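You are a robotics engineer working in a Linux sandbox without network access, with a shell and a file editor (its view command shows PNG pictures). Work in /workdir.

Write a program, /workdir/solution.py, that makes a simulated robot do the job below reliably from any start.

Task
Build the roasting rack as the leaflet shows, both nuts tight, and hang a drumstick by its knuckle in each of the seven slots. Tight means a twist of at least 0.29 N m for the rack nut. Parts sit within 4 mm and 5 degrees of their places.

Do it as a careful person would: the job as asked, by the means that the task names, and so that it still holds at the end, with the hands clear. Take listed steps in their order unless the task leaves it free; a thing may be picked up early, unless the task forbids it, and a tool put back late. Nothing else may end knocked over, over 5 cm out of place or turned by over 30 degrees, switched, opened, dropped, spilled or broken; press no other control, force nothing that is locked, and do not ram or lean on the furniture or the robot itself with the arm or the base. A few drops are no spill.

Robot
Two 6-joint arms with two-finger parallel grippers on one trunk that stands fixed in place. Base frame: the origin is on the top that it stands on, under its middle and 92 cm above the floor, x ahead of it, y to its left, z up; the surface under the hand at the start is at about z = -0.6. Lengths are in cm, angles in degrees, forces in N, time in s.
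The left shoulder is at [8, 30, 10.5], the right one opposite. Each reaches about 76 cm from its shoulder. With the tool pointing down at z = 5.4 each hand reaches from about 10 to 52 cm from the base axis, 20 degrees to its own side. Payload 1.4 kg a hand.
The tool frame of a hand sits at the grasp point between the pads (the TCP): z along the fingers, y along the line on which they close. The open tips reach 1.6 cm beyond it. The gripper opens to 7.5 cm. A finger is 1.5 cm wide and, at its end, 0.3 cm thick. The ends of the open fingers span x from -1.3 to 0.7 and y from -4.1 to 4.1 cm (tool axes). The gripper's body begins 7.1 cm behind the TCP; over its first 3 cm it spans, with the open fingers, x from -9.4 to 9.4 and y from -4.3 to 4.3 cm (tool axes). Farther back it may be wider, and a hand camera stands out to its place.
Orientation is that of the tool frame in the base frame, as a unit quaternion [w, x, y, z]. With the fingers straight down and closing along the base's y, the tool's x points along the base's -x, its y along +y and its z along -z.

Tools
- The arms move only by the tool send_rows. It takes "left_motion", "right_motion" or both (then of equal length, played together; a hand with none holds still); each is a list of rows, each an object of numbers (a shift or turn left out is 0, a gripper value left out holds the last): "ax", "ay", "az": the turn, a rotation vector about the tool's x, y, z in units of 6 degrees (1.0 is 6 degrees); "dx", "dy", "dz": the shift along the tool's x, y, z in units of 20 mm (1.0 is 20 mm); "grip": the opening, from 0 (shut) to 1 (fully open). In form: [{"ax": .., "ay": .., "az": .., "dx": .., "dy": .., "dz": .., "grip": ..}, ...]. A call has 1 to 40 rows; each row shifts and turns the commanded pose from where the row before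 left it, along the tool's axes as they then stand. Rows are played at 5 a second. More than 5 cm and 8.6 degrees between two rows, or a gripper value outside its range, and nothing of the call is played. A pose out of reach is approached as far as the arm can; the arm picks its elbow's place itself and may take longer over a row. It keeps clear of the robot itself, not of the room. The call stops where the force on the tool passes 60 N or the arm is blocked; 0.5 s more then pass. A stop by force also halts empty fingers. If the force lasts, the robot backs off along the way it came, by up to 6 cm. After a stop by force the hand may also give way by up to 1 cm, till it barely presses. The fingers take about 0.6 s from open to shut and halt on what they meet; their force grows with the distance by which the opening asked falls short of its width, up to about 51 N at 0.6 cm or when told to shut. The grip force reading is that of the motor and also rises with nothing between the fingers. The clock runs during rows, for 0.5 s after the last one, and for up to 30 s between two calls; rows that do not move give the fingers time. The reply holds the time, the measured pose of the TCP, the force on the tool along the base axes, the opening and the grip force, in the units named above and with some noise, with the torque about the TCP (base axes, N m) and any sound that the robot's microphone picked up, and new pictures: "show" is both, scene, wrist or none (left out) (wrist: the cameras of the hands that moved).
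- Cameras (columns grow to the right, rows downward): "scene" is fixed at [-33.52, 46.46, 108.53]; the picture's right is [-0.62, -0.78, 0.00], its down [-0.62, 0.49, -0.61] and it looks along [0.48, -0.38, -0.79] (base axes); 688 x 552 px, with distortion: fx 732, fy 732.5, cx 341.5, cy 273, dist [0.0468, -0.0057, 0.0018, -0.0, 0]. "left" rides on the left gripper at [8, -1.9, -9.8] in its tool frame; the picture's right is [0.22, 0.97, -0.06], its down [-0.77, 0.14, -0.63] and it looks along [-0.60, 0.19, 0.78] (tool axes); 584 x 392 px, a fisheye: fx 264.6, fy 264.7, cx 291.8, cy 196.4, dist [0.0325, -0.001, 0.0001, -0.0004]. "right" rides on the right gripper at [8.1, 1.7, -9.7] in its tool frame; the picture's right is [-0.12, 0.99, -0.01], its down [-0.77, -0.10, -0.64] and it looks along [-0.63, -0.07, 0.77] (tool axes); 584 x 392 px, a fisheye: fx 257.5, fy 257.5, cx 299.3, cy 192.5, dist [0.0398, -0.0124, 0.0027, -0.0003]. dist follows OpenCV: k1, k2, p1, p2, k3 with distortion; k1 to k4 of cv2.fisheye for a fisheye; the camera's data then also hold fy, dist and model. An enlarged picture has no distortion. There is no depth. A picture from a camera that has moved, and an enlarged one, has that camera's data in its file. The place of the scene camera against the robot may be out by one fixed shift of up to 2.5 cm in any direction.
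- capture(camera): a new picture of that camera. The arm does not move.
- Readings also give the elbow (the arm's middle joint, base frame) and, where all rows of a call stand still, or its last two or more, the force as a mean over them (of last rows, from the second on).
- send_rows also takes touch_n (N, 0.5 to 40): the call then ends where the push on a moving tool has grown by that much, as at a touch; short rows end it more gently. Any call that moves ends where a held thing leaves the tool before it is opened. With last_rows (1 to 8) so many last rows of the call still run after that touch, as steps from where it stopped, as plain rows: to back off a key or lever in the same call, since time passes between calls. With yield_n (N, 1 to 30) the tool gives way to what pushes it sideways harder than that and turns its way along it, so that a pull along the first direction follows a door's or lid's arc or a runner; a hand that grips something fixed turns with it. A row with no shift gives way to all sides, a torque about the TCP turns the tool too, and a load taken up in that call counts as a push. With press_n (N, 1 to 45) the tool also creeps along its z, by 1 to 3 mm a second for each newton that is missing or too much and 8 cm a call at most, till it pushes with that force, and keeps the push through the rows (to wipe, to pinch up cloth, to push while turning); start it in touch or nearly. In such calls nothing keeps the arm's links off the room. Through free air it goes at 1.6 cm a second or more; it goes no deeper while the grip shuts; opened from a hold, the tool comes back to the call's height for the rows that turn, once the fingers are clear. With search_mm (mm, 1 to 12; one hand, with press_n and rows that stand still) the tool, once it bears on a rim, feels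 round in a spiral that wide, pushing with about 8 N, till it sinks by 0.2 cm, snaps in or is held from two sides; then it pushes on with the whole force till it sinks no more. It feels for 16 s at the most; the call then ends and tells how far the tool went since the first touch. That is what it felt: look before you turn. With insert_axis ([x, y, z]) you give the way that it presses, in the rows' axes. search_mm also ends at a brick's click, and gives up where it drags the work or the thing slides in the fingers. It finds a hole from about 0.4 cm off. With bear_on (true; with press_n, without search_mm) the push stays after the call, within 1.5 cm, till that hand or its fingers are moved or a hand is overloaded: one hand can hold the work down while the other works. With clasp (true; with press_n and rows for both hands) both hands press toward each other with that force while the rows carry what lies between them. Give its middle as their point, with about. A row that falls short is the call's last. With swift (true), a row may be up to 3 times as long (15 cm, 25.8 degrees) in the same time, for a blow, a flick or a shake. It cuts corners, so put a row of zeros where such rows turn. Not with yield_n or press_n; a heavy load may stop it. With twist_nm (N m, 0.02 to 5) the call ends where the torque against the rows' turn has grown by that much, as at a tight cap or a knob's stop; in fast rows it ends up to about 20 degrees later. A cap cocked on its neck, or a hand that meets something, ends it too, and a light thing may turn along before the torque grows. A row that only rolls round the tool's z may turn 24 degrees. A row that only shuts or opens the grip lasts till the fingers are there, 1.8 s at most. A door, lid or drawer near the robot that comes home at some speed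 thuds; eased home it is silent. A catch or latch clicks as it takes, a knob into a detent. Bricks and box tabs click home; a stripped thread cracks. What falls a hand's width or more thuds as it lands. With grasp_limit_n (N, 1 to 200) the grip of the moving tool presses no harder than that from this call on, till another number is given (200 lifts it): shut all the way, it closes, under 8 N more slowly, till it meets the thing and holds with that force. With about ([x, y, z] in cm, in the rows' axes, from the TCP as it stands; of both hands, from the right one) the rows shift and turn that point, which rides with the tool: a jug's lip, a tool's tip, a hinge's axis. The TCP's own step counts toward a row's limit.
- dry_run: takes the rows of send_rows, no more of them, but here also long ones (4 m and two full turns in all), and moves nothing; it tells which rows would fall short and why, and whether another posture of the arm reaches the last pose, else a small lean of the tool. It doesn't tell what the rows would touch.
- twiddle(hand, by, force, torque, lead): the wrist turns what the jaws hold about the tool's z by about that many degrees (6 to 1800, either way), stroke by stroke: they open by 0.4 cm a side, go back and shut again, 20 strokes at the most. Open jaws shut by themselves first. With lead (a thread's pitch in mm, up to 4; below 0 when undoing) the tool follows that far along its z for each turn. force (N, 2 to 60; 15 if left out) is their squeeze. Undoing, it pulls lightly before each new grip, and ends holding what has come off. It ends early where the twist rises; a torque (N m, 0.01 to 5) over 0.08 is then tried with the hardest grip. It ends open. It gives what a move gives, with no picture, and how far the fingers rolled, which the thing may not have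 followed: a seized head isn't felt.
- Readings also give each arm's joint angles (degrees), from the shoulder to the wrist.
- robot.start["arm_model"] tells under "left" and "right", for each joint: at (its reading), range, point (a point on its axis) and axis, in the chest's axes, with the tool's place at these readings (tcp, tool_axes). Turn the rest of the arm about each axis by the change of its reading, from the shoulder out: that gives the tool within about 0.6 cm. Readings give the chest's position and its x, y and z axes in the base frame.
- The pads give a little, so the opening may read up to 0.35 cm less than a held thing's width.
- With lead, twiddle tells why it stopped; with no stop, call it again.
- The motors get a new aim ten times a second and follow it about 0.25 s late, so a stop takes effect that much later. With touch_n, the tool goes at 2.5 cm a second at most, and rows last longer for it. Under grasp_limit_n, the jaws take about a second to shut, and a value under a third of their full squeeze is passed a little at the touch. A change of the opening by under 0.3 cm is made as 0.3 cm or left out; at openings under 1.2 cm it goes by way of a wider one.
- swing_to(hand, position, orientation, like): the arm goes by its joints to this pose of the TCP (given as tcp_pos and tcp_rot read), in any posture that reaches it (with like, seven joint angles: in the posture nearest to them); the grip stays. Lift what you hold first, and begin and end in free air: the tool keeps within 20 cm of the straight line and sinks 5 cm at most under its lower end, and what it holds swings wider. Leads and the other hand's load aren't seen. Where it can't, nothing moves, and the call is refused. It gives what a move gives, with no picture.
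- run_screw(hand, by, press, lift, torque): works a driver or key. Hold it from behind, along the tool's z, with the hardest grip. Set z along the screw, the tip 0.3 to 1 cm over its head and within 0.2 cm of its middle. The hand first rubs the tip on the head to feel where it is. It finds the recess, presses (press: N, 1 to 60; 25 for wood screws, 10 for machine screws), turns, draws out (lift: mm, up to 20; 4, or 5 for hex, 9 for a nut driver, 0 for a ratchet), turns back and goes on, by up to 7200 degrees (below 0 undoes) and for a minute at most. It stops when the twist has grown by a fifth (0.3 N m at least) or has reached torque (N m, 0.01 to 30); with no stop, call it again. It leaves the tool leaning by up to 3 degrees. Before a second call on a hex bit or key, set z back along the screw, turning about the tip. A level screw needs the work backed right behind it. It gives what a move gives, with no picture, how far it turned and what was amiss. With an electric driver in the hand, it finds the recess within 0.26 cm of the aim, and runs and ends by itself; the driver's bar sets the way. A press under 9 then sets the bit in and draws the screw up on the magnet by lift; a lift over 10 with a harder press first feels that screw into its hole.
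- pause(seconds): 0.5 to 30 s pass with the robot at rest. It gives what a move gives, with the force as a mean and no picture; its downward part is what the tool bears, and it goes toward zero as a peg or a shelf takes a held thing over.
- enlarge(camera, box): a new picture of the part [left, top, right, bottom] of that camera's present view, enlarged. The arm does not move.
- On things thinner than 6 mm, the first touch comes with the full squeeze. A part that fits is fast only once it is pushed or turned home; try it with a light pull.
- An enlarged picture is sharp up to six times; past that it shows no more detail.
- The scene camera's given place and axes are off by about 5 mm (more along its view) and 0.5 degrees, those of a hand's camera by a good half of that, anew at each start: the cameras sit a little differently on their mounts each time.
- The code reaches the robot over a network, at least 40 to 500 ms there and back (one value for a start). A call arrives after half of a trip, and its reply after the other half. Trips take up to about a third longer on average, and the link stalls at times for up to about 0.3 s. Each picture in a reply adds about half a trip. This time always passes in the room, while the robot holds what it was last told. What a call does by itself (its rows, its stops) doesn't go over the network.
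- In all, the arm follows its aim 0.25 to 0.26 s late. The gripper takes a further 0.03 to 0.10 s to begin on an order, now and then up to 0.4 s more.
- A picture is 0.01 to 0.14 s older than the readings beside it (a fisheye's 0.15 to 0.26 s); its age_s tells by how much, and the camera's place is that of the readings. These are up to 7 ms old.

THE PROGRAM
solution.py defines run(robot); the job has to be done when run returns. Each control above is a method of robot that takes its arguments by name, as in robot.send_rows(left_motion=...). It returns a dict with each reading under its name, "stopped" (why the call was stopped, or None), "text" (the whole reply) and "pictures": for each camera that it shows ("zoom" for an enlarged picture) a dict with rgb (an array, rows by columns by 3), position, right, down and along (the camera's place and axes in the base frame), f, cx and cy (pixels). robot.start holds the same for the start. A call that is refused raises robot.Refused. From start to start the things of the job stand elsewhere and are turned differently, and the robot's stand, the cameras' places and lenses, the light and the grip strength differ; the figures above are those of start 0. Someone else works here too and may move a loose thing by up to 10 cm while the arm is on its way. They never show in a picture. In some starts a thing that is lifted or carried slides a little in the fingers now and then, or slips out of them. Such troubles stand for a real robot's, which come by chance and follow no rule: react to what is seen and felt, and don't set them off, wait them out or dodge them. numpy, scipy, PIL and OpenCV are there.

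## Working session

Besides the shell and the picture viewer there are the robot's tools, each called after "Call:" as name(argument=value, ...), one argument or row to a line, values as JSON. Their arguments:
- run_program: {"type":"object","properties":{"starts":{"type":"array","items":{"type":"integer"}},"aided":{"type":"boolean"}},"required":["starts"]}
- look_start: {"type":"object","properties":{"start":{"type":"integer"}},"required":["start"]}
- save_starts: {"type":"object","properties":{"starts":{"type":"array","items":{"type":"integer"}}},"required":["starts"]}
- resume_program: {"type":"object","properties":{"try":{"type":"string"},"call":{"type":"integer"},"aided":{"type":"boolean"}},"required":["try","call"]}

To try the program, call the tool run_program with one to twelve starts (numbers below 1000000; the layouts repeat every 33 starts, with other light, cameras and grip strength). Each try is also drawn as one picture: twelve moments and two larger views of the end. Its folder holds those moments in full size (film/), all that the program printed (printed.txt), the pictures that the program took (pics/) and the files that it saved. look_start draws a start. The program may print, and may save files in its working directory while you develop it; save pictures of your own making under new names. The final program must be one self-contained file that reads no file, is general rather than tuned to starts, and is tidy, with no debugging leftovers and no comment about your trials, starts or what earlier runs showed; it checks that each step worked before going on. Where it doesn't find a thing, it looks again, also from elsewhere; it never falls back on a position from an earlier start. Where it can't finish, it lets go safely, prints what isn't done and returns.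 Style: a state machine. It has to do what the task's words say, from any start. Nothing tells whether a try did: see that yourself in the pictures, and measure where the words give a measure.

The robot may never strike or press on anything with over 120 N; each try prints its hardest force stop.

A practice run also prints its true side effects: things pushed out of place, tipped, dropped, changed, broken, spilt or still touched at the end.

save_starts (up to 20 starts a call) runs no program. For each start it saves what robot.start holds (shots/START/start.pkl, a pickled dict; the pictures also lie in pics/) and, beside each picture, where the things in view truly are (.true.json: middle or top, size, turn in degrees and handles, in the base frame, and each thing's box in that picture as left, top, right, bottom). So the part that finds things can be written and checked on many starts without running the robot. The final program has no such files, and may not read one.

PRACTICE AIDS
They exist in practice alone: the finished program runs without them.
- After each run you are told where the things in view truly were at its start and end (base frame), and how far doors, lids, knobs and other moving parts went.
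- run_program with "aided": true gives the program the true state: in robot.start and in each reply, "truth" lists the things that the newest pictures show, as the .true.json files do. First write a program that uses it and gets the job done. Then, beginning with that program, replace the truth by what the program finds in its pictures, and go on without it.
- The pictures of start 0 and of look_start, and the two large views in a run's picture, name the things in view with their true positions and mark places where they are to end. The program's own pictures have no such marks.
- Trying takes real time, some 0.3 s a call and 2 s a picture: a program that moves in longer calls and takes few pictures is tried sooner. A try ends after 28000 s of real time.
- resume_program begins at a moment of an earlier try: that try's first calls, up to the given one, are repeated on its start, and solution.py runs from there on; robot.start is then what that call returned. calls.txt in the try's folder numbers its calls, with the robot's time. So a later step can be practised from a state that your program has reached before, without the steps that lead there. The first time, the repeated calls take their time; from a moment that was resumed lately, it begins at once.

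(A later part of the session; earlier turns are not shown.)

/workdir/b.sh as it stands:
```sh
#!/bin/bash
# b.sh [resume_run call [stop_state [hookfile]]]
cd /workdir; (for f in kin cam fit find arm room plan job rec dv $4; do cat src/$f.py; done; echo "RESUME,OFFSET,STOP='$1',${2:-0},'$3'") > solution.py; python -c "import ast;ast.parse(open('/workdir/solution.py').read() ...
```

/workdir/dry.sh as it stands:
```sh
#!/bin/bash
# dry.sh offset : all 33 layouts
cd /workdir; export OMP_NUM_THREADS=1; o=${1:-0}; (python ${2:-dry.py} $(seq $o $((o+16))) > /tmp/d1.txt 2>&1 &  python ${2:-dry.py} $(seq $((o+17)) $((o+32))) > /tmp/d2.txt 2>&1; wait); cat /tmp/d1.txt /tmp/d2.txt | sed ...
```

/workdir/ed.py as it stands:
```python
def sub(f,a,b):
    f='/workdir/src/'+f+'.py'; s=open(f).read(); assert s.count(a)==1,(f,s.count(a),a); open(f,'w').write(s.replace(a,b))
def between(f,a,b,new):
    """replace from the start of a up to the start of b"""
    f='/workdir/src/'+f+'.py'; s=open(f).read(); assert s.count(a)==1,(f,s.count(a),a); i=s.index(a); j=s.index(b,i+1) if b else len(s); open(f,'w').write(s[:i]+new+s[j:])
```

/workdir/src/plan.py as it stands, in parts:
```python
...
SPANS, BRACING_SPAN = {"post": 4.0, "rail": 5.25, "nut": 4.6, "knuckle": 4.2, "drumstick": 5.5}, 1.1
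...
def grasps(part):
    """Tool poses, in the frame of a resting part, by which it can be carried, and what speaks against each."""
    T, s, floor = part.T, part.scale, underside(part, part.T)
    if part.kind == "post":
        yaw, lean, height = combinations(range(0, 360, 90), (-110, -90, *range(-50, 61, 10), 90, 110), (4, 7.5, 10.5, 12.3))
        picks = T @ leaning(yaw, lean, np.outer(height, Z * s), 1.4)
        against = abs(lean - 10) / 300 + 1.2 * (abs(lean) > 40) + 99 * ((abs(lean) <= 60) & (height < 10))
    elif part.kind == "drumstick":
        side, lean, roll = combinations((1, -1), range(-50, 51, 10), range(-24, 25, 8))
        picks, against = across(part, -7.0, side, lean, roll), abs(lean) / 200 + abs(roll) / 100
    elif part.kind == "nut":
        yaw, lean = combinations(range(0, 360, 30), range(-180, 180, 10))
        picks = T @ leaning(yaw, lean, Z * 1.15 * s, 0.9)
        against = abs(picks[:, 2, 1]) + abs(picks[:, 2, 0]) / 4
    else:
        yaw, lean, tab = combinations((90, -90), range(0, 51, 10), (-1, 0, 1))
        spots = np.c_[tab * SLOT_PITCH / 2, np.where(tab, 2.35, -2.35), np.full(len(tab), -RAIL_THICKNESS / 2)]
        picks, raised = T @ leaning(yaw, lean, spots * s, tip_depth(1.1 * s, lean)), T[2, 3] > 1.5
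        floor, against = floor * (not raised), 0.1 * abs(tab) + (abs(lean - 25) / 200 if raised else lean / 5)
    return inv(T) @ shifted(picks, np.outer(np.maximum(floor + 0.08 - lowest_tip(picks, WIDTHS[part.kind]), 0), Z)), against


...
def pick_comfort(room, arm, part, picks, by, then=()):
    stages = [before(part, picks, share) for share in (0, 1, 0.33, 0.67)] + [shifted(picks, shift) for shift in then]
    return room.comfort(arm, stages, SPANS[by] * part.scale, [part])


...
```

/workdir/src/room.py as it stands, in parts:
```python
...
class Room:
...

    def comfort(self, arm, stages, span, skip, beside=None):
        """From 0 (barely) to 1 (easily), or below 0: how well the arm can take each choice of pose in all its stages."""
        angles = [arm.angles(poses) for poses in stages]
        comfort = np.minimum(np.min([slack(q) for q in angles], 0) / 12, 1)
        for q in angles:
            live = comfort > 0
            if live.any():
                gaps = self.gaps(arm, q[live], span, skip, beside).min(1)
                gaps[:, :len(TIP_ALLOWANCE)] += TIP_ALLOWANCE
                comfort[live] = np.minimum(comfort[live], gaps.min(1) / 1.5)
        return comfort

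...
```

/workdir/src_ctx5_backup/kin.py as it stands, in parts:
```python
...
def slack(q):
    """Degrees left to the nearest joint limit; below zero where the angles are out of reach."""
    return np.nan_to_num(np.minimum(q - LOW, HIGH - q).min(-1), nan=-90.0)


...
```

```bash
cd /workdir && cat > /tmp/e.py <<'E'
from ed import *
sub('room','''    def comfort(self, arm, stages, span, skip, beside=None):
        """From 0 (barely) to 1 (easily), or below 0: how well the arm can take each choice of pose in all its stages."""
        angles = [arm.angles(poses) for poses in stages]
        comfort = np.minimum(np.min([slack(q) for q in angles], 0) / 12, 1)
''','''    def comfort(self, arm, stages, span, skip, beside=None, give=0):
        """From 0 (barely) to 1 (easily), or below 0: how well the arm can take each choice of pose in all its stages.

        In a stage with give, the joints may fall short by so many degrees."""
        angles = [arm.angles(poses) for poses in stages]
        comfort = np.minimum((slack(np.array(angles)).T + give).min(1) / 12, 1)
''')
sub('plan','''    return room.comfort(arm, stages, SPANS[by] * part.scale, [part])''','''    return room.comfort(arm, stages, SPANS[by] * part.scale, [part], give=np.repeat((0, 35), (4, len(then))))''')
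E
python /tmp/e.py; time ./dry.sh
```

```text
0 rL0.9 kL0.6 dR0.8 st ['190b', '160b'] up 15 [1. 0.3 2.7 1.8 1.5] 19s 
1 rR1.0 rR0.9 st ['120b', '150b'] up 18 [ 1.3 -0.2 2.7 2.9 3. ] 19s 
2 pL-0.3 rR0.9 kL0.3 st ['70b', '110b'] up 17 [ 1.2 -0.7 2.5 1.6 1.4] 21s 
3 rR1.0 rL0.9 kL0.5 dR-0.5 kR0.5 st ['130b', '150b'] up 19 [ 1.1 -0.1 2.7 4.8 0.4] 19s 
4 rL1.0 rR1.0 st ['190b', '180b'] up 16 [1. 0.4 2.8 2.3 3.7] 19s 
5 rR1.0 st ['180b', '190b'] up 14 [ 1. -0.1 2.7 1.4 0.9] 11s 
6 rR1.0 st ['150b', '160b'] up 15 [ 0.9 -0.8 2.8 1.6 2.3] 13s 
7 rR0.9 kL0.6 kL0.5 st ['120b', '140b'] up 17 [ 1.3 -0.2 3. 5.2 1.8] 14s 
8 rL0.9 kR0.0 st ['150b', '150b'] up 15 [ 1.2 -0.4 2.6 3.4 1.3] 13s 
9 pL-0.3 rR1.0 rR0.7 st ['90b', '110b'] up 18 [ 1.1 -0.4 2.7 0.5 0.7] 22s 
10 rL1.0 rR1.0 st ['180b', '170b'] up 16 [ 1.2 -0.2 2.6 2.5 3.4] 19s 
11 rR0.9 kR0.6 st ['90b', '140b'] up 19 [ 0.9 -0.6 3.1 4.5 1.9] 16s 
12 rL0.9 dR0.9 st ['170b', '190b'] up 17 [ 1.3 -0.2 2.1 1.3 1.8] 17s 
13 rR1.0 rR1.0 st ['180b', '170b'] up 14 [1. 0.4 2.9 2.8 1.8] 19s 
14 rR1.0 rR0.8 st ['180b', '120b'] up 17 [ 1.3 -1.2 2.6 1.9 2.3] 17s 
15 pR-0.3 rR0.9 st ['110b', '140b'] up 19 [1.3 0. 2.5 2.9 2. ] 17s 
16 pL-0.4 rR1.0 rR0.7 kL0.4 st ['90b', '140b'] up 18 [1.3 0.2 2.2 0.3 1.8] 18s 
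17 pL0.6 rR1.0 kL0.2 st ['150b', '100b'] up 18 [ 0.9 -0.4 2.6 1.3 1. ] 16s 
18 rR0.9 st ['140b', '150b'] up 17 [ 0.8 -0.1 2.8 1.9 1.4] 13s 
19 rR1.0 st ['170b', '150b'] up 17 [ 1.3 -0.3 2.8 1.6 2.5] 12s 
20 rR1.0 st ['210b', '160b'] up 15 [1.1 0.6 2.3 1.9 2.2] 16s 
21 rR1.0 st ['170b', '180b'] up 16 [ 0.7 -0. 2.3 2.9 2.6] 15s 
22 rR0.9 st ['120b', '150b'] up 16 [ 1.2 -0.5 2.9 2.5 2.1] 17s 
23 rL1.0 rR0.8 kL0.5 dL0.6 st ['130b', '110b'] up 16 [ 1.4 -0.5 3. 5.3 2.1] 20s 
24 rR1.0 kR0.4 kR0.2 st ['170b', '170'] up 16 [ 1.3 -0.4 2.9 1.8 2.3] 14s 
25 rL1.0 rR0.8 dR-0.2 st ['160b', '140b'] up 16 [ 1.1 -0.7 2.5 2.7 -0. ] 21s 
26 rR1.0 rR0.7 st ['170b', '190'] up 16 [1. 0.5 2.8 3.2 1.9] 15s 
27 rL0.9 st ['150b', '140b'] up 19 [ 0.9 -0.3 2.9 2.4 1.5] 13s 
28 rR1.0 st ['180b', '160b'] up 16 [ 1.1 -0.1 3. 3.3 4.6] 16s 
29 rR1.0 kR0.6 st ['180b', '170b'] up 15 [ 1.2 -0. 2.8 2.1 2.5] 15s 
30 rL1.0 st ['140b', '160b'] up 18 [-0.1 -0.3 2.5 5.5 1.2] 15s 
31 rR1.0 rR1.0 st ['170b', '150'] up 17 [ 1.3 -0.6 2.5 2. 3.8] 17s 
32 rR-1.1 rR0.8 kL0.6 kR0.6 kR0.1 st ['140b', '130'] up 19 [ 0.8 -0.3 3. 4.4 0.6] 20s 
real	5m3.067s
user	9m24.490s
sys	0m1.047s
```

```bash
cd /workdir && (V=1 python dry.py 16 | grep -v STATE | head -8; V=1 python dry.py 2 | grep -v STATE| head -8) > /tmp/a.txt & (V=1 python dry.py 9 | grep -v STATE| head -8; V=1 python dry.py 15 | grep -v STATE| head -8) > /tmp/b.txt; wait; cat /tmp/a.txt /tmp/b.txt; cd /workdir; grep -h -E "fetch post|TROUBLE stand_post|home" runs/024_start49/out.txt runs/024_start35/out.txt runs/024_start42/out.txt | cut -c1-150
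```

```text
fetch post [ 32.1 -30.3   0.8] right 0.97 z [ 0.3 -0.  -0.9]
fetch post [34.3 -5.5  0.8] left -0.37 z [-0.1 -0.9 -0.5]
vias 1 62 61
vias 1 53 52
vias 1 48 47
ease rail -11.28 0.88 0.95 [ 20.7 -14.1   2.5] [0. 0. 1.]
fetch rail [ 41.3 -18.4   2.5] right 0.95 z [ 0.3 -0.1 -0.9]
vias 2 84 78
fetch post [32.5 -1.7  0.7] left 0.97 z [ 0.1 -0.3 -0.9]
TIGHT right stand_post [ 5.  -0.  21.7 44.4  6.5]
TIGHT left stand_post [ 1.6 -0.7 14.2 21.9  6.1]
vias 3 59 46
fetch post [ 35.9 -23.8   0.7] left -0.33 z [ 0.1 -0.8 -0.6]
vias 2 46 38
vias 1 22 22
fetch rail [ 42.  -11.7   2.2] right 0.88 z [ 0.5  0.  -0.9]
fetch post [30.8  0.4  0.8] left 0.97 z [ 0.1 -0.3 -0.9]
TIGHT left stand_post [ 1.6 -0.4 15.1 23.   5.9]
vias 2 56 42
fetch post [ 34.6 -21.5   0.8] left -0.33 z [ 0.1 -0.8 -0.6]
vias 1 44 38
ease rail -10.21 0.88 0.95 [ 17.4 -12.2   2.4] [0. 0. 1.]
fetch rail [41.  -9.6  2.4] right 0.95 z [ 0.3  0.  -0.9]
vias 2 81 76
fetch post [35.6 -6.9  0.8] right 0.97 z [ 0.   0.3 -0.9]
vias 2 45 37
fetch post [ 33.5 -31.1   0.8] right -0.33 z [ 0.  0. -1.]
vias 4 68 59
fetch rail [ 42.2 -19.8   2.4] right 0.88 z [ 0.3 -0.  -0.9]
vias 1 55 51
vias 1 43 38
rail [ 0.   0.  14.2] [0. 0. 0.]
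[57] fetch post [ 32.35 -30.37   0.82] right 0.97 z [ 0.34 -0.03 -0.94]
[78] home [ 0.13  0.01 -0.2 ] [-0.1 -1.1  8.2]
[83] fetch post [34.81 -5.57  0.84] left 0.83 z [-0.1  -0.86 -0.5 ]
[88] TROUBLE stand_post the post is not where it was
[98] TROUBLE stand_post no hand can move the post
[117] TROUBLE stand_post no hand can move the post
[117] TROUBLE stand_post no hand can move the post
[117] TROUBLE stand_post no hand can move the post
[156] fetch post [34.86 -0.2   0.85] left 1.41 z [-0.02 -0.87 -0.5 ]
[170] TROUBLE stand_post the tray is not where it was
[208] TROUBLE stand_post the tray is not where it was
[309] home [ 0.64 -1.64  0.15] [ 0.9 -3.6  5.6]
[314] TROUBLE stand_post the post is not where it was
[334] TROUBLE stand_post no hand can move the post
[334] TROUBLE stand_post no hand can move the post
[60] fetch post [32.76 -0.52  0.82] left 0.97 z [ 0.07 -0.33 -0.94]
[84] home [-0.08 -0.   -0.08] [ 0.8 -0.3  8.5]
[89] fetch post [ 37.19 -22.42   0.73] left 0.87 z [ 0.14 -0.75 -0.64]
[126] home [-0.05 -0.27  0.11] [ 0.2 -1.6  5.5]
[157] home [ 0.09 -0.02 -0.06  0.12 -0.01  0.01] [0.2 1.2 4.7]
[57] fetch post [32.44  0.29  0.81] left 0.97 z [ 0.06 -0.34 -0.94]
[82] home [-0.07 -0.09 -0.12] [-0.4  1.   7.4]
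[87] fetch post [ 36.25 -21.45   0.85] left 0.87 z [ 0.05 -0.77 -0.64]
[116] home [-0.02 -0.37 -0.06] [ 1.3 -1.8  3.3]
[148] home [ 0.1  -0.07 -0.04  0.07 -0.07 -0.02] [-0.2  1.1  3.5]
```

```bash
cd /workdir && cat > /tmp/e.py <<'E'
from ed import *
sub('plan','1.2 * (abs(lean) > 40)','np.clip((abs(lean) - 40) / 25, 0, 0.7)')
E
python /tmp/e.py; ./b.sh
```

```text
(no output)
```

Call:
run_program(
  starts=[42,58,65,33,49,56,45,48,41,57],
)

```text
start 42: the program ran to its end; ended at 1828 s after 1047 calls; force stops 0; side effects: none; picture: runs/026_start42/film.png
truly, at the start (base frame, cm): drip tray middle [18.1, -15.1, 0.6], turned -77.0 degrees; rack post middle [30.8, 0.4, 7.8], turned 101.0 degrees; rack post middle [34.6, -21.5, 7.8], turned 94.0 degrees; slotted rail middle [41.0, -9.6, 1.3], turned -87.0 degrees; chicken drumstick middle [10.5, 9.6, 1.6], turned -173.0 degrees; chicken drumstick middle [17.4, 10.4, 1.6], turned -173.0 degrees; chicken drumstick middle [24.3, 11.3, 1.6], turned -173.0 degrees; chicken drumstick middle [20.7, -40.0, 1.6], turned 9.0 degrees; chicken drumstick middle [27.9, -38.8, 1.6], turned 9.0 degrees; chicken drumstick middle [35.1, -37.6, 1.6], turned 9.0 degrees; chicken drumstick middle [42.3, -36.4, 1.6], turned 9.0 degrees; rack nut middle [32.4, -7.0, 0.8], turned 89.0 degrees; rack nut middle [34.0, -14.1, 0.8], turned -125.0 degrees; kettle middle [31.4, 34.4, 10.4], turned -82.0 degrees; kettle lid middle [31.1, 37.2, 20.5], turned to -0.0 degrees (shut 0.0, open 82.0); kettle base middle [31.1, 37.5, 0.2], turned -81.0 degrees
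truly, at the end (base frame, cm): drip tray middle [18.2, -15.3, 0.6], turned -77.0 degrees; rack post middle [15.2, -3.0, 7.4], turned 102.0 degrees; rack post middle [20.9, -27.7, 7.4], turned 102.0 degrees; slotted rail middle [17.9, -15.3, 13.8], turned -77.0 degrees; chicken drumstick middle [13.9, -6.9, 9.1], turned 148.0 degrees; chicken drumstick middle [14.1, 2.5, 1.8], turned 158.0 degrees; chicken drumstick middle [23.6, 11.2, 6.0], turned 167.0 degrees; chicken drumstick middle [16.3, -18.4, 9.1], turned 71.0 degrees; chicken drumstick middle [27.9, -38.8, 1.6], turned 9.0 degrees; chicken drumstick middle [15.1, -12.8, 9.1], turned 131.0 degrees; chicken drumstick middle [42.0, -37.4, 5.9], turned -6.0 degrees; rack nut middle [15.0, -3.1, 14.9], turned 110.0 degrees; rack nut middle [20.7, -27.8, 14.9], turned 140.0 degrees; kettle lid middle [31.1, 37.2, 20.5], turned to -0.0 degrees (shut 0.0, open 82.0); kettle middle [31.4, 34.4, 10.5], turned -82.0 degrees; kettle switch middle [22.2, 30.7, 2.9], turned to 0.0 degrees (shut 0.0, open 14.0)
truly, parts that move: kettle lid turns from 0 (shut) to 82 (open) degrees: -0 at the start, -0 to -0 on the way, -0 at the end; kettle switch turns from 0 (shut) to 14 (open) degrees: 0 at the start, 0 to 0.1 on the way, 0 at the end; front left burner knob turns from 0 (shut) to 180 (open) degrees: 0 at the start, 0 to 0 on the way, 0 at the end; back left burner knob turns from 0 (shut) to 180 (open) degrees: 0 at the start, 0 to 0 on the way, 0 at the end
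hang_drumstick: stopped in row 15 (right hand): the held thing left the tool; the commanded pose is now the measured one
hang_drumstick: stopped in row 15 (right hand): the held thing left the tool; the commanded pose is now the measured one
hang_drumstick: stopped in row 15 (right hand): the held thing left the tool; the commanded pose is now the measured one
hang_drumstick: stopped in row 15 (left hand): the held thing left the tool; the commanded pose is now the measured one
Not done: 4 of 7 drumstick(s)

start 58: the program ran to its end; ended at 1650 s after 1123 calls; force stops 0; side effects: none; picture: runs/026_start58/film.png
truly, at the start (base frame, cm): drip tray middle [19.5, -4.8, 1.0], turned -98.0 degrees; rack post middle [37.3, 6.3, 7.5], turned -179.0 degrees; rack post middle [37.0, -15.7, 7.5], turned 89.0 degrees; slotted rail middle [44.9, -5.2, 1.6], turned -95.0 degrees; chicken drumstick middle [19.3, 20.2, 1.9], turned 173.0 degrees; chicken drumstick middle [27.0, 19.3, 1.9], turned 173.0 degrees; chicken drumstick middle [34.7, 18.4, 1.9], turned 173.0 degrees; chicken drumstick middle [17.2, -27.2, 2.0], turned 156.0 degrees; chicken drumstick middle [23.4, -29.5, 2.0], turned -38.0 degrees; chicken drumstick middle [30.1, -31.6, 2.0], turned 169.0 degrees; chicken drumstick middle [38.5, -29.8, 2.0], turned -177.0 degrees; rack nut middle [36.5, 3.0, 1.1], turned 162.0 degrees; rack nut middle [37.5, -10.7, 1.1], turned 115.0 degrees; long chicken board middle [27.7, -30.0, 0.0], turned -96.0 degrees; short chicken board middle [27.0, 19.4, -0.1], turned -97.0 degrees; kettle switch middle [35.5, 38.8, 3.3], turned to 0.0 degrees (shut 0.0, open 14.0)
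truly, at the end (base frame, cm): drip tray middle [19.4, -4.9, 1.0], turned -99.0 degrees; rack post middle [21.2, 6.6, 7.1], turned 79.0 degrees; rack post middle [17.7, -16.4, 7.1], turned 169.0 degrees; slotted rail middle [19.4, -4.9, 13.0], turned -99.0 degrees; chicken drumstick middle [19.0, 3.6, 8.7], turned 36.0 degrees; chicken drumstick middle [17.8, -1.9, 8.7], turned 36.0 degrees; chicken drumstick middle [21.8, 0.3, 8.7], turned 36.0 degrees; chicken drumstick middle [21.2, -5.2, 8.7], turned 134.0 degrees; chicken drumstick middle [20.3, -10.8, 8.7], turned 111.0 degrees; chicken drumstick middle [16.9, -7.4, 8.7], turned 132.0 degrees; chicken drumstick middle [16.2, -12.9, 8.7], turned 156.0 degrees; rack nut middle [17.7, -16.4, 13.9], turned -124.0 degrees; rack nut middle [21.2, 6.6, 13.9], turned -139.0 degrees; kettle lid middle [45.5, 43.5, 21.0], turned to -0.0 degrees (shut 0.0, open 82.0); long chicken board middle [27.7, -29.9, 0.0], turned -96.0 degrees; kettle switch middle [35.5, 38.8, 3.3], turned to 0.0 degrees (shut 0.0, open 14.0)
truly, parts that move: kettle switch turns from 0 (shut) to 14 (open) degrees: 0 at the start, 0 to 0 on the way, 0 at the end; kettle lid turns from 0 (shut) to 82 (open) degrees: -0 at the start, -0 to -0 on the way, -0 at the end; front left burner knob turns from 0 (shut) to 180 (open) degrees: 0 at the start, 0 to 0 on the way, 0 at the end
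lay_rail: the tray is not where it was
fit_nut: the arm fell short
fit_nut: the arm fell short
fit_nut: the arm fell short
Done: the rack is built and loaded.

start 65: the program ran to its end; ended at 1208 s after 807 calls; force stops 0; side effects: drumstick is still touched; picture: runs/026_start65/film.png
truly, at the start (base frame, cm): drip tray middle [21.5, -32.5, 1.0], turned -97.0 degrees; rack post middle [34.6, -22.6, 8.1], turned 92.0 degrees; rack post middle [35.4, -46.6, 8.1], turned 92.0 degrees; slotted rail middle [43.2, -34.7, 1.7], turned -101.0 degrees; chicken drumstick middle [22.2, -6.5, 2.0], turned -3.0 degrees; chicken drumstick middle [28.3, -6.8, 2.0], turned -4.0 degrees; chicken drumstick middle [35.8, -5.6, 2.0], turned -33.0 degrees; chicken drumstick middle [17.8, -58.8, 1.9], turned 2.0 degrees; chicken drumstick middle [25.1, -58.5, 1.9], turned 2.0 degrees; chicken drumstick middle [32.3, -58.2, 1.9], turned 2.0 degrees; chicken drumstick middle [39.6, -58.0, 1.9], turned 2.0 degrees; rack nut middle [34.9, -29.7, 1.2], turned -180.0 degrees; rack nut middle [34.6, -33.8, 1.2], turned 43.0 degrees; rack parts board middle [39.7, -34.4, 0.9], turned -88.0 degrees; kettle lid middle [45.7, 16.8, 20.9], turned to -0.0 degrees (shut 0.0, open 82.0); kettle middle [45.2, 14.1, 10.8], turned -100.0 degrees
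truly, at the end (base frame, cm): drip tray middle [21.0, -31.3, 1.0], turned -102.0 degrees; rack post middle [18.2, -43.6, 7.7], turned 76.0 degrees; rack post middle [23.5, -18.9, 7.7], turned 78.0 degrees; slotted rail middle [20.7, -31.3, 14.1], turned -102.0 degrees; chicken drumstick middle [22.2, -6.5, 2.0], turned -3.0 degrees; chicken drumstick middle [20.9, -22.0, 9.4], turned 21.0 degrees; chicken drumstick middle [35.8, -5.6, 2.0], turned -33.0 degrees; chicken drumstick middle [19.6, -28.0, 9.4], turned 82.0 degrees; chicken drumstick middle [17.4, -39.3, 9.5], turned 25.0 degrees; chicken drumstick middle [32.9, -58.6, 7.0], turned 16.0 degrees; chicken drumstick middle [37.7, -58.5, 1.9], turned 12.0 degrees; rack nut middle [18.0, -43.6, 15.2], turned 30.0 degrees; rack nut middle [23.3, -18.9, 15.2], turned -111.0 degrees; long chicken board middle [31.1, -59.0, -0.2], turned -86.0 degrees; kettle lid middle [45.7, 16.8, 20.9], turned to -0.0 degrees (shut 0.0, open 82.0); front left burner knob middle [18.6, -77.8, 0.2], turned to 0.0 degrees (shut 0.0, open 180.0)
truly, parts that move: kettle lid turns from 0 (shut) to 82 (open) degrees: -0 at the start, -0 to -0 on the way, -0 at the end; kettle switch turns from 0 (shut) to 14 (open) degrees: 0 at the start, 0 to 0 on the way, 0 at the end; front left burner knob turns from 0 (shut) to 180 (open) degrees: 0 at the start, 0 to 0 on the way, 0 at the end; back left burner knob turns from 0 (shut) to 180 (open) degrees: 0 at the start, 0 to 0 on the way, 0 at the end; dial turns from 0 (shut) to 355 (open) degrees: 0 at the start, 0 to 0 on the way, 0 at the end
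lay_rail: the tray is not where it was
fit_nut: the arm fell short
hang_drumstick: the fingers have missed the knuckle
hang_drumstick: the fingers have missed the knuckle
hang_drumstick: there is no free way
hang_drumstick: there is no free way
hang_drumstick: the fingers have missed the knuckle
hang_drumstick: there is no free way
hang_drumstick: there is no free way
hang_drumstick: stopped in row 15 (right hand): the held thing left the tool; the commanded pose is now the measured one
CUT

start 33: the program ran to its end; ended at 571 s after 352 calls; force stops 0; side effects: the hand isn't clear of roast nut; picture: runs/026_start33/film.png
truly, at the start (base frame, cm): drip tray middle [19.9, 4.0, 0.8], turned -86.0 degrees; rack post middle [35.7, 14.2, 7.4], turned 99.0 degrees; rack post middle [40.1, -5.6, 7.4], turned 109.0 degrees; slotted rail middle [44.0, 5.9, 1.4], turned 98.0 degrees; chicken drumstick middle [19.0, 28.9, 1.7], turned -3.0 degrees; chicken drumstick middle [26.0, 29.9, 1.7], turned -157.0 degrees; chicken drumstick middle [33.1, 27.6, 1.7], turned -6.0 degrees; chicken drumstick middle [27.4, -24.1, 1.8], turned 166.0 degrees; chicken drumstick middle [34.1, -22.9, 1.8], turned -168.0 degrees; chicken drumstick middle [42.5, -24.4, 1.8], turned -156.0 degrees; rack nut middle [35.1, 6.3, 1.0], turned -66.0 degrees; rack nut middle [36.4, 0.5, 1.0], turned 43.0 degrees; long chicken board middle [31.5, -22.6, -0.2], turned -93.0 degrees; short chicken board middle [26.0, 28.3, -0.3], turned -86.0 degrees; front left burner knob middle [26.5, -43.4, 0.1], turned to 0.0 degrees (shut 0.0, open 180.0); kettle switch middle [30.3, 48.0, 3.2], turned to 0.0 degrees (shut 0.0, open 14.0)
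truly, at the end (base frame, cm): drip tray middle [19.8, 4.4, 0.8], turned -85.0 degrees; rack post middle [18.9, 16.2, 7.1], turned 4.0 degrees; rack post middle [20.7, -7.4, 7.1], turned 92.0 degrees; slotted rail middle [19.7, 4.5, 13.0], turned -85.0 degrees; chicken drumstick middle [19.0, 28.9, 1.7], turned -3.0 degrees; chicken drumstick middle [26.0, 29.9, 1.7], turned -157.0 degrees; chicken drumstick middle [33.1, 27.6, 1.7], turned -6.0 degrees; chicken drumstick middle [18.7, -21.8, 1.8], turned -28.0 degrees; chicken drumstick middle [27.4, -24.1, 1.8], turned 166.0 degrees; chicken drumstick middle [34.1, -22.9, 1.8], turned -168.0 degrees; chicken drumstick middle [42.5, -24.4, 1.8], turned -156.0 degrees; rack nut middle [35.1, 6.3, 1.0], turned -66.0 degrees; rack nut middle [20.7, -7.4, 14.7], turned -145.0 degrees; long chicken board middle [31.5, -22.6, -0.2], turned -93.0 degrees; short chicken board middle [26.0, 28.3, -0.3], turned -86.0 degrees; rack parts board middle [41.0, 5.2, 0.7], turned -83.0 degrees
truly, parts that move: front left burner knob turns from 0 (shut) to 180 (open) degrees: 0 at the start, 0 to 0 on the way, 0 at the end; kettle switch turns from 0 (shut) to 14 (open) degrees: 0 at the start, 0 to 0 on the way, 0 at the end; kettle lid turns from 0 (shut) to 82 (open) degrees: -0 at the start, -0 to -0 on the way, -0 at the end; back left burner knob turns from 0 (shut) to 180 (open) degrees: 0 at the start, 0 to 0 on the way, 0 at the end; top left unit drawer slides from 0 (shut) to 475 (open) mm: 0 at the start, 0 to 0 on the way, 0 at the end
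fit_nut: the arm fell short
fit_nut: the arm fell short
fit_nut: the arm fell short
fit_nut: the arm fell short
fit_nut: the arm fell short
fit_nut: the arm fell short
fit_nut: the arm fell short
fit_nut: the arm fell short
fit_nut: the arm fell short
fit_nut: the arm fell short
CUT

start 49: the program ran to its end; ended at 608 s after 319 calls; force stops 0; side effects: none; picture: runs/026_start49/film.png
truly, at the start (base frame, cm): drip tray middle [20.5, -17.1, 1.3], turned -94.0 degrees; rack post middle [34.3, -5.5, 8.6], turned 85.0 degrees; rack post middle [32.1, -30.3, 8.6], turned 85.0 degrees; slotted rail middle [41.3, -18.4, 2.0], turned -103.0 degrees; chicken drumstick middle [22.5, 8.3, 2.3], turned 176.0 degrees; chicken drumstick middle [29.5, 7.9, 2.3], turned 176.0 degrees; chicken drumstick middle [36.6, 7.4, 2.3], turned 176.0 degrees; chicken drumstick middle [18.0, -44.4, 2.2], turned -2.0 degrees; chicken drumstick middle [24.9, -44.6, 2.2], turned -2.0 degrees; chicken drumstick middle [31.7, -44.8, 2.2], turned -2.0 degrees; chicken drumstick middle [38.6, -44.9, 2.2], turned -2.0 degrees; rack nut middle [33.8, -14.2, 1.4], turned 7.0 degrees; rack nut middle [32.4, -19.3, 1.4], turned 51.0 degrees; rack parts board middle [38.0, -18.3, 1.2], turned -95.0 degrees; long chicken board middle [31.0, -45.9, 0.0], turned -87.0 degrees; kettle switch middle [34.5, 26.5, 3.5], turned to 0.0 degrees (shut 0.0, open 14.0)
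truly, at the end (base frame, cm): drip tray middle [20.5, -17.1, 1.3], turned -94.0 degrees; rack post middle [19.6, -30.2, 8.2], turned 86.0 degrees; rack post middle [21.3, -4.0, 8.2], turned 176.0 degrees; slotted rail middle [20.5, -17.2, 14.9], turned -93.0 degrees; chicken drumstick middle [22.5, 8.3, 2.3], turned 176.0 degrees; chicken drumstick middle [29.5, 7.9, 2.3], turned 176.0 degrees; chicken drumstick middle [36.6, 7.4, 2.3], turned 176.0 degrees; chicken drumstick middle [18.0, -44.4, 2.2], turned -2.0 degrees; chicken drumstick middle [24.9, -44.6, 2.2], turned -2.0 degrees; chicken drumstick middle [31.7, -44.8, 2.2], turned -2.0 degrees; chicken drumstick middle [38.6, -44.9, 2.2], turned -2.0 degrees; rack nut middle [33.7, -14.2, 1.4], turned 167.0 degrees; rack nut middle [32.4, -19.6, 1.4], turned -104.0 degrees; rack parts board middle [38.0, -18.3, 1.2], turned -95.0 degrees; kettle lid middle [44.5, 31.1, 21.1], turned to -0.0 degrees (shut 0.0, open 82.0); short chicken board middle [29.5, 8.0, 0.1], turned -94.0 degrees
truly, parts that move: kettle switch turns from 0 (shut) to 14 (open) degrees: 0 at the start, 0 to 0 on the way, 0 at the end; kettle lid turns from 0 (shut) to 82 (open) degrees: -0 at the start, -0 to -0 on the way, -0 at the end; top left unit drawer slides from 0 (shut) to 475 (open) mm: 0 at the start, 0 to 0 on the way, 0 at the end
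fit_nut: no hand can move the nut
fit_nut: no hand can move the nut
fit_nut: no hand can move the nut
fit_nut: no hand can move the nut
fit_nut: no hand can move the nut
fit_nut: no hand can move the nut
fit_nut: no hand can move the nut
fit_nut: no hand can move the nut
fit_nut: no hand can move the nut
fit_nut: no hand can move the nut
CUT

start 56: the program ran to its end; ended at 1414 s after 1023 calls; force stops 0; side effects: none; picture: runs/026_start56/film.png
truly, at the start (base frame, cm): drip tray middle [20.7, -2.2, 1.3], turned -82.0 degrees; rack post middle [35.7, 14.7, 8.6], turned 10.0 degrees; rack post middle [37.1, -9.7, 8.6], turned 106.0 degrees; slotted rail middle [44.9, 0.5, 2.0], turned 89.0 degrees; chicken drumstick middle [18.3, 23.3, 2.2], turned -170.0 degrees; chicken drumstick middle [25.8, 24.6, 2.2], turned -170.0 degrees; chicken drumstick middle [33.4, 26.0, 2.2], turned -170.0 degrees; chicken drumstick middle [23.7, -26.4, 2.3], turned 8.0 degrees; chicken drumstick middle [30.6, -25.5, 2.3], turned 8.0 degrees; chicken drumstick middle [37.5, -24.5, 2.3], turned 8.0 degrees; chicken drumstick middle [44.4, -23.6, 2.3], turned 8.0 degrees; rack nut middle [35.9, 2.1, 1.5], turned -34.0 degrees; rack nut middle [38.1, -4.8, 1.5], turned 113.0 degrees; long chicken board middle [33.1, -26.7, 0.1], turned -82.0 degrees; short chicken board middle [25.8, 24.7, 0.1], turned -80.0 degrees; kettle middle [36.3, 47.5, 11.1], turned -82.0 degrees
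truly, at the end (base frame, cm): drip tray middle [20.7, -2.2, 1.3], turned -82.0 degrees; rack post middle [18.9, 10.8, 8.2], turned -85.0 degrees; rack post middle [22.6, -15.2, 8.2], turned 95.0 degrees; slotted rail middle [20.7, -2.2, 14.8], turned -82.0 degrees; chicken drumstick middle [22.8, -1.9, 10.0], turned -104.0 degrees; chicken drumstick middle [17.4, 6.8, 10.0], turned 23.0 degrees; chicken drumstick middle [21.8, 4.3, 10.0], turned -157.0 degrees; chicken drumstick middle [23.7, -8.0, 10.0], turned 113.0 degrees; chicken drumstick middle [18.4, 0.7, 10.0], turned 113.0 degrees; chicken drumstick middle [19.9, -11.7, 10.0], turned 143.0 degrees; chicken drumstick middle [19.3, -5.5, 10.0], turned 113.0 degrees; rack nut middle [22.6, -15.2, 15.9], turned -7.0 degrees; rack nut middle [18.9, 10.8, 15.9], turned -169.0 degrees; kettle lid middle [35.9, 50.3, 21.2], turned to -0.0 degrees (shut 0.0, open 82.0); kettle switch middle [27.0, 43.8, 3.5], turned to 0.0 degrees (shut 0.0, open 14.0); short chicken board middle [25.8, 24.7, 0.1], turned -80.0 degrees
truly, parts that move: kettle lid turns from 0 (shut) to 82 (open) degrees: -0 at the start, -0 to -0 on the way, -0 at the end; front left burner knob turns from 0 (shut) to 180 (open) degrees: 0 at the start, 0 to 0 on the way, 0 at the end; kettle switch turns from 0 (shut) to 14 (open) degrees: 0 at the start, 0 to 0 on the way, 0 at the end; top left unit drawer slides from 0 (shut) to 475 (open) mm: 0 at the start, 0 to 0 on the way, 0 at the end
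Done: the rack is built and loaded.

start 45: the program ran to its end; ended at 2083 s after 1155 calls; force stops 0; side effects: none; picture: runs/026_start45/film.png
truly, at the start (base frame, cm): drip tray middle [19.1, 0.7, 1.2], turned -104.0 degrees; rack post middle [38.1, 9.8, 7.7], turned 75.0 degrees; rack post middle [32.6, -11.3, 7.7], turned 75.0 degrees; slotted rail middle [42.4, -3.0, 1.9], turned 75.0 degrees; chicken drumstick middle [21.9, 24.4, 2.2], turned -16.0 degrees; chicken drumstick middle [29.8, 24.5, 2.2], turned 5.0 degrees; chicken drumstick middle [35.7, 22.3, 2.2], turned -5.0 degrees; chicken drumstick middle [18.1, -26.1, 2.1], turned -3.0 degrees; chicken drumstick middle [25.5, -26.5, 2.1], turned -3.0 degrees; chicken drumstick middle [32.9, -26.9, 2.1], turned -3.0 degrees; chicken drumstick middle [40.2, -27.3, 2.1], turned -3.0 degrees; rack nut middle [38.1, 2.8, 1.4], turned -15.0 degrees; rack nut middle [33.7, -6.0, 1.4], turned -171.0 degrees; long chicken board middle [30.7, -28.1, 0.2], turned -108.0 degrees; short chicken board middle [27.9, 24.1, 0.2], turned -95.0 degrees; kettle switch middle [38.1, 41.9, 3.6], turned to 0.0 degrees (shut 0.0, open 14.0)
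truly, at the end (base frame, cm): drip tray middle [19.2, 0.7, 1.2], turned -104.0 degrees; rack post middle [22.0, 11.8, 7.3], turned -18.0 degrees; rack post middle [16.3, -10.5, 7.3], turned 163.0 degrees; slotted rail middle [19.2, 0.8, 13.2], turned -104.0 degrees; chicken drumstick middle [22.6, 5.5, 8.9], turned 61.0 degrees; chicken drumstick middle [19.2, 9.2, 8.9], turned 99.0 degrees; chicken drumstick middle [18.4, 3.8, 8.9], turned 64.0 degrees; chicken drumstick middle [21.4, 0.2, 8.9], turned 91.0 degrees; chicken drumstick middle [15.8, -1.3, 8.9], turned -149.0 degrees; chicken drumstick middle [9.5, -4.6, 3.1], turned -100.0 degrees; chicken drumstick middle [19.7, -5.1, 8.9], turned 91.0 degrees; rack nut middle [16.3, -10.5, 14.1], turned -111.0 degrees; rack nut middle [22.0, 11.8, 14.1], turned 107.0 degrees; long chicken board middle [30.7, -28.1, 0.2], turned -108.0 degrees; rack parts board middle [39.4, -1.8, 1.2], turned -105.0 degrees; short chicken board middle [27.9, 24.3, 0.2], turned -95.0 degrees
truly, parts that move: kettle switch turns from 0 (shut) to 14 (open) degrees: 0 at the start, 0 to 0 on the way, 0 at the end; kettle lid turns from 0 (shut) to 82 (open) degrees: -0 at the start, -0 to -0 on the way, -0 at the end; front left burner knob turns from 0 (shut) to 180 (open) degrees: 0 at the start, 0 to 0 on the way, 0 at the end; top left unit drawer slides from 0 (shut) to 475 (open) mm: 0 at the start, 0 to 0 on the way, 0 at the end; back left burner knob turns from 0 (shut) to 180 (open) degrees: 0 at the start, 0 to 0 on the way, 0 at the end
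fit_nut: the arm fell short
fit_nut: the arm fell short
fit_nut: the arm fell short
hang_drumstick: the drumstick does not hang straight
hang_drumstick: the drumstick does not hang straight
hang_drumstick: the drumstick has moved
hang_drumstick: the drumstick does not go into its slot
hang_drumstick: the drumstick has moved
hang_drumstick: the drumstick is not where it was
hang_drumstick: no hand can move the drumstick
CUT

start 48: the program ran to its end; ended at 1864 s after 1067 calls; force stops 0; side effects: none; picture: runs/026_start48/film.png
truly, at the start (base frame, cm): drip tray middle [21.3, -17.6, 1.1], turned -95.0 degrees; rack post middle [35.6, -6.9, 8.3], turned 85.0 degrees; rack post middle [33.5, -31.1, 8.3], turned 85.0 degrees; slotted rail middle [42.2, -19.8, 1.8], turned 90.0 degrees; chicken drumstick middle [20.9, 7.3, 2.1], turned 175.0 degrees; chicken drumstick middle [28.1, 6.6, 2.1], turned 175.0 degrees; chicken drumstick middle [35.3, 5.9, 2.1], turned 175.0 degrees; chicken drumstick middle [15.2, -42.4, 2.0], turned -6.0 degrees; chicken drumstick middle [22.4, -43.2, 2.0], turned -6.0 degrees; chicken drumstick middle [29.7, -43.9, 2.0], turned -6.0 degrees; chicken drumstick middle [36.9, -44.6, 2.0], turned -6.0 degrees; rack nut middle [34.1, -14.2, 1.2], turned -122.0 degrees; rack nut middle [32.7, -18.7, 1.2], turned 170.0 degrees; rack parts board middle [39.3, -19.4, 1.0], turned -95.0 degrees; kettle switch middle [35.3, 25.1, 3.3], turned to 0.0 degrees (shut 0.0, open 14.0); kettle middle [45.1, 26.5, 10.9], turned -96.0 degrees
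truly, at the end (base frame, cm): drip tray middle [22.5, -18.9, 1.1], turned -101.0 degrees; rack post middle [20.0, -31.4, 7.8], turned 77.0 degrees; rack post middle [24.8, -6.3, 7.8], turned 166.0 degrees; slotted rail middle [22.3, -18.8, 14.3], turned -101.0 degrees; chicken drumstick middle [18.0, 17.3, 1.9], turned -166.0 degrees; chicken drumstick middle [31.2, 23.1, 1.2], turned 153.0 degrees; chicken drumstick middle [35.3, 5.9, 2.1], turned 175.0 degrees; chicken drumstick middle [13.5, -46.2, 6.4], turned -23.0 degrees; chicken drumstick middle [22.1, -9.4, 9.6], turned 124.0 degrees; chicken drumstick middle [29.8, -50.4, 1.8], turned -6.0 degrees; chicken drumstick middle [20.8, -15.4, 9.6], turned 123.0 degrees; rack nut middle [20.0, -31.4, 15.4], turned 110.0 degrees; rack nut middle [24.7, -6.3, 15.4], turned -176.0 degrees; kettle lid middle [45.5, 29.3, 21.0], turned to -0.0 degrees (shut 0.0, open 82.0); kettle switch middle [35.3, 25.1, 3.3], turned to 0.0 degrees (shut 0.0, open 14.0); kettle middle [45.1, 26.5, 10.9], turned -96.0 degrees
truly, parts that move: kettle switch turns from 0 (shut) to 14 (open) degrees: 0 at the start, 0 to 0 on the way, 0 at the end; kettle lid turns from 0 (shut) to 82 (open) degrees: -0 at the start, -0 to -0 on the way, -0 at the end; top left unit drawer slides from 0 (shut) to 475 (open) mm: 0 at the start, 0 to 0 on the way, 0 at the end; front left burner knob turns from 0 (shut) to 180 (open) degrees: 0 at the start, 0 to 0 on the way, 0 at the end
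lay_rail: the rail has moved
fit_nut: the arm fell short
hang_drumstick: stopped in row 15 (right hand): the held thing left the tool; the commanded pose is now the measured one
hang_drumstick: stopped in row 15 (right hand): the held thing left the tool; the commanded pose is now the measured one
hang_drumstick: stopped in row 15 (right hand): the held thing left the tool; the commanded pose is now the measured one
hang_drumstick: stopped in row 6 (right hand): the held thing left the tool; the commanded pose is now the measured one
Not done: 5 of 7 drumstick(s)

start 41: the program ran to its end; ended at 1728 s after 1079 calls; force stops 0; side effects: none; picture: runs/026_start41/film.png
truly, at the start (base frame, cm): drip tray middle [22.3, -6.9, 0.5], turned -99.0 degrees; rack post middle [35.4, -0.6, 7.3], turned 85.0 degrees; rack post middle [35.7, -21.8, 7.3], turned 93.0 degrees; slotted rail middle [43.3, -10.4, 1.2], turned -93.0 degrees; chicken drumstick middle [18.8, 17.7, 1.5], turned 173.0 degrees; chicken drumstick middle [26.3, 16.8, 1.5], turned 173.0 degrees; chicken drumstick middle [33.8, 15.9, 1.5], turned 173.0 degrees; chicken drumstick middle [16.4, -33.8, 1.5], turned -10.0 degrees; chicken drumstick middle [23.2, -35.0, 1.5], turned -10.0 degrees; chicken drumstick middle [29.9, -36.3, 1.5], turned -10.0 degrees; chicken drumstick middle [36.6, -37.5, 1.5], turned -10.0 degrees; rack nut middle [34.4, -4.8, 0.7], turned 19.0 degrees; rack nut middle [36.4, -17.3, 0.7], turned -148.0 degrees; kettle switch middle [36.4, 35.2, 2.8], turned to 0.0 degrees (shut 0.0, open 14.0); kettle middle [46.2, 36.6, 10.4], turned -96.0 degrees; long chicken board middle [27.6, -35.0, -0.6], turned -104.0 degrees
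truly, at the end (base frame, cm): drip tray middle [22.4, -6.8, 0.5], turned -100.0 degrees; rack post middle [24.4, 5.2, 6.9], turned -11.0 degrees; rack post middle [20.4, -18.8, 6.9], turned 169.0 degrees; slotted rail middle [22.4, -6.8, 13.0], turned -100.0 degrees; chicken drumstick middle [25.1, -1.3, 8.6], turned -87.0 degrees; chicken drumstick middle [21.1, -3.7, 8.6], turned 5.0 degrees; chicken drumstick middle [21.9, 2.1, 8.6], turned 65.0 degrees; chicken drumstick middle [16.4, -33.8, 1.5], turned -10.0 degrees; chicken drumstick middle [19.9, -9.3, 8.6], turned 116.0 degrees; chicken drumstick middle [19.0, -15.0, 8.6], turned 113.0 degrees; chicken drumstick middle [23.3, -12.8, 8.6], turned 80.0 degrees; rack nut middle [24.3, 5.2, 14.0], turned -25.0 degrees; rack nut middle [20.4, -18.8, 14.0], turned 86.0 degrees; kettle lid middle [46.5, 39.4, 20.5], turned to -0.0 degrees (shut 0.0, open 82.0); kettle switch middle [36.4, 35.2, 2.8], turned to 0.0 degrees (shut 0.0, open 14.0); long chicken board middle [27.6, -35.0, -0.6], turned -104.0 degrees
truly, parts that move: kettle switch turns from 0 (shut) to 14 (open) degrees: 0 at the start, 0 to 0 on the way, 0 at the end; kettle lid turns from 0 (shut) to 82 (open) degrees: -0 at the start, -0 to -0 on the way, -0 at the end; front left burner knob turns from 0 (shut) to 180 (open) degrees: 0 at the start, 0 to 0 on the way, 0 at the end; top left unit drawer slides from 0 (shut) to 475 (open) mm: 0 at the start, 0 to 0 on the way, 0 at the end
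lay_rail: the tray is not where it was
hang_drumstick: no hand can move the drumstick
hang_drumstick: no hand can move the drumstick
hang_drumstick: the drumstick is not where it was
hang_drumstick: no hand can move the drumstick
hang_drumstick: no hand can move the drumstick
hang_drumstick: the drumstick is not where it was
Not done: 1 of 7 drumstick(s)

start 57: the program ran to its end; ended at 1534 s after 1038 calls; force stops 0; side effects: none; picture: runs/026_start57/film.png
truly, at the start (base frame, cm): drip tray middle [28.2, -21.2, 0.5], turned -80.0 degrees; rack post middle [39.0, -7.2, 7.3], turned 102.0 degrees; rack post middle [45.7, -28.5, 7.3], turned 110.0 degrees; slotted rail middle [48.6, -17.1, 1.2], turned 105.0 degrees; chicken drumstick middle [22.7, 1.3, 1.5], turned 16.0 degrees; chicken drumstick middle [30.6, 3.8, 1.5], turned 19.0 degrees; chicken drumstick middle [37.2, 3.7, 1.5], turned 22.0 degrees; chicken drumstick middle [29.5, -44.8, 1.6], turned -170.0 degrees; chicken drumstick middle [37.6, -44.1, 1.6], turned -149.0 degrees; chicken drumstick middle [47.1, -43.3, 1.6], turned -171.0 degrees; chicken drumstick middle [53.8, -39.9, 1.6], turned 5.0 degrees; rack nut middle [40.1, -11.1, 0.7], turned 107.0 degrees; rack nut middle [42.9, -21.1, 0.7], turned -155.0 degrees; rack parts board middle [45.8, -17.4, 0.4], turned -78.0 degrees; long chicken board middle [42.3, -43.3, -0.5], turned -81.0 degrees; kettle lid middle [40.0, 31.2, 20.5], turned to -0.0 degrees (shut 0.0, open 82.0)
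truly, at the end (base frame, cm): drip tray middle [28.2, -21.2, 0.5], turned -80.0 degrees; rack post middle [30.3, -33.1, 6.9], turned 98.0 degrees; rack post middle [26.1, -9.4, 6.9], turned 99.0 degrees; slotted rail middle [28.2, -21.3, 13.0], turned -80.0 degrees; chicken drumstick middle [29.0, -15.3, 8.6], turned 85.0 degrees; chicken drumstick middle [26.7, -24.5, 8.6], turned -95.0 degrees; chicken drumstick middle [27.8, -30.2, 8.6], turned 115.0 degrees; chicken drumstick middle [29.8, -21.0, 8.6], turned 47.0 degrees; chicken drumstick middle [24.8, -13.2, 8.6], turned 70.0 degrees; chicken drumstick middle [25.6, -18.8, 8.6], turned 115.0 degrees; chicken drumstick middle [31.0, -26.7, 8.6], turned 85.0 degrees; rack nut middle [26.1, -9.4, 14.0], turned 65.0 degrees; rack nut middle [30.2, -33.1, 14.0], turned -102.0 degrees; kettle lid middle [40.0, 31.2, 20.5], turned to -0.0 degrees (shut 0.0, open 82.0); kettle middle [40.5, 28.4, 10.4], turned -80.0 degrees; kettle switch middle [31.4, 24.4, 2.9], turned to 0.0 degrees (shut 0.0, open 14.0)
truly, parts that move: kettle lid turns from 0 (shut) to 82 (open) degrees: -0 at the start, -0 to -0 on the way, -0 at the end; kettle switch turns from 0 (shut) to 14 (open) degrees: 0 at the start, 0 to 0 on the way, 0 at the end; top left unit drawer slides from 0 (shut) to 475 (open) mm: 0 at the start, 0 to 0 on the way, 0 at the end; front left burner knob turns from 0 (shut) to 180 (open) degrees: 0 at the start, 0 to 0 on the way, 0 at the end
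Done: the rack is built and loaded.
```

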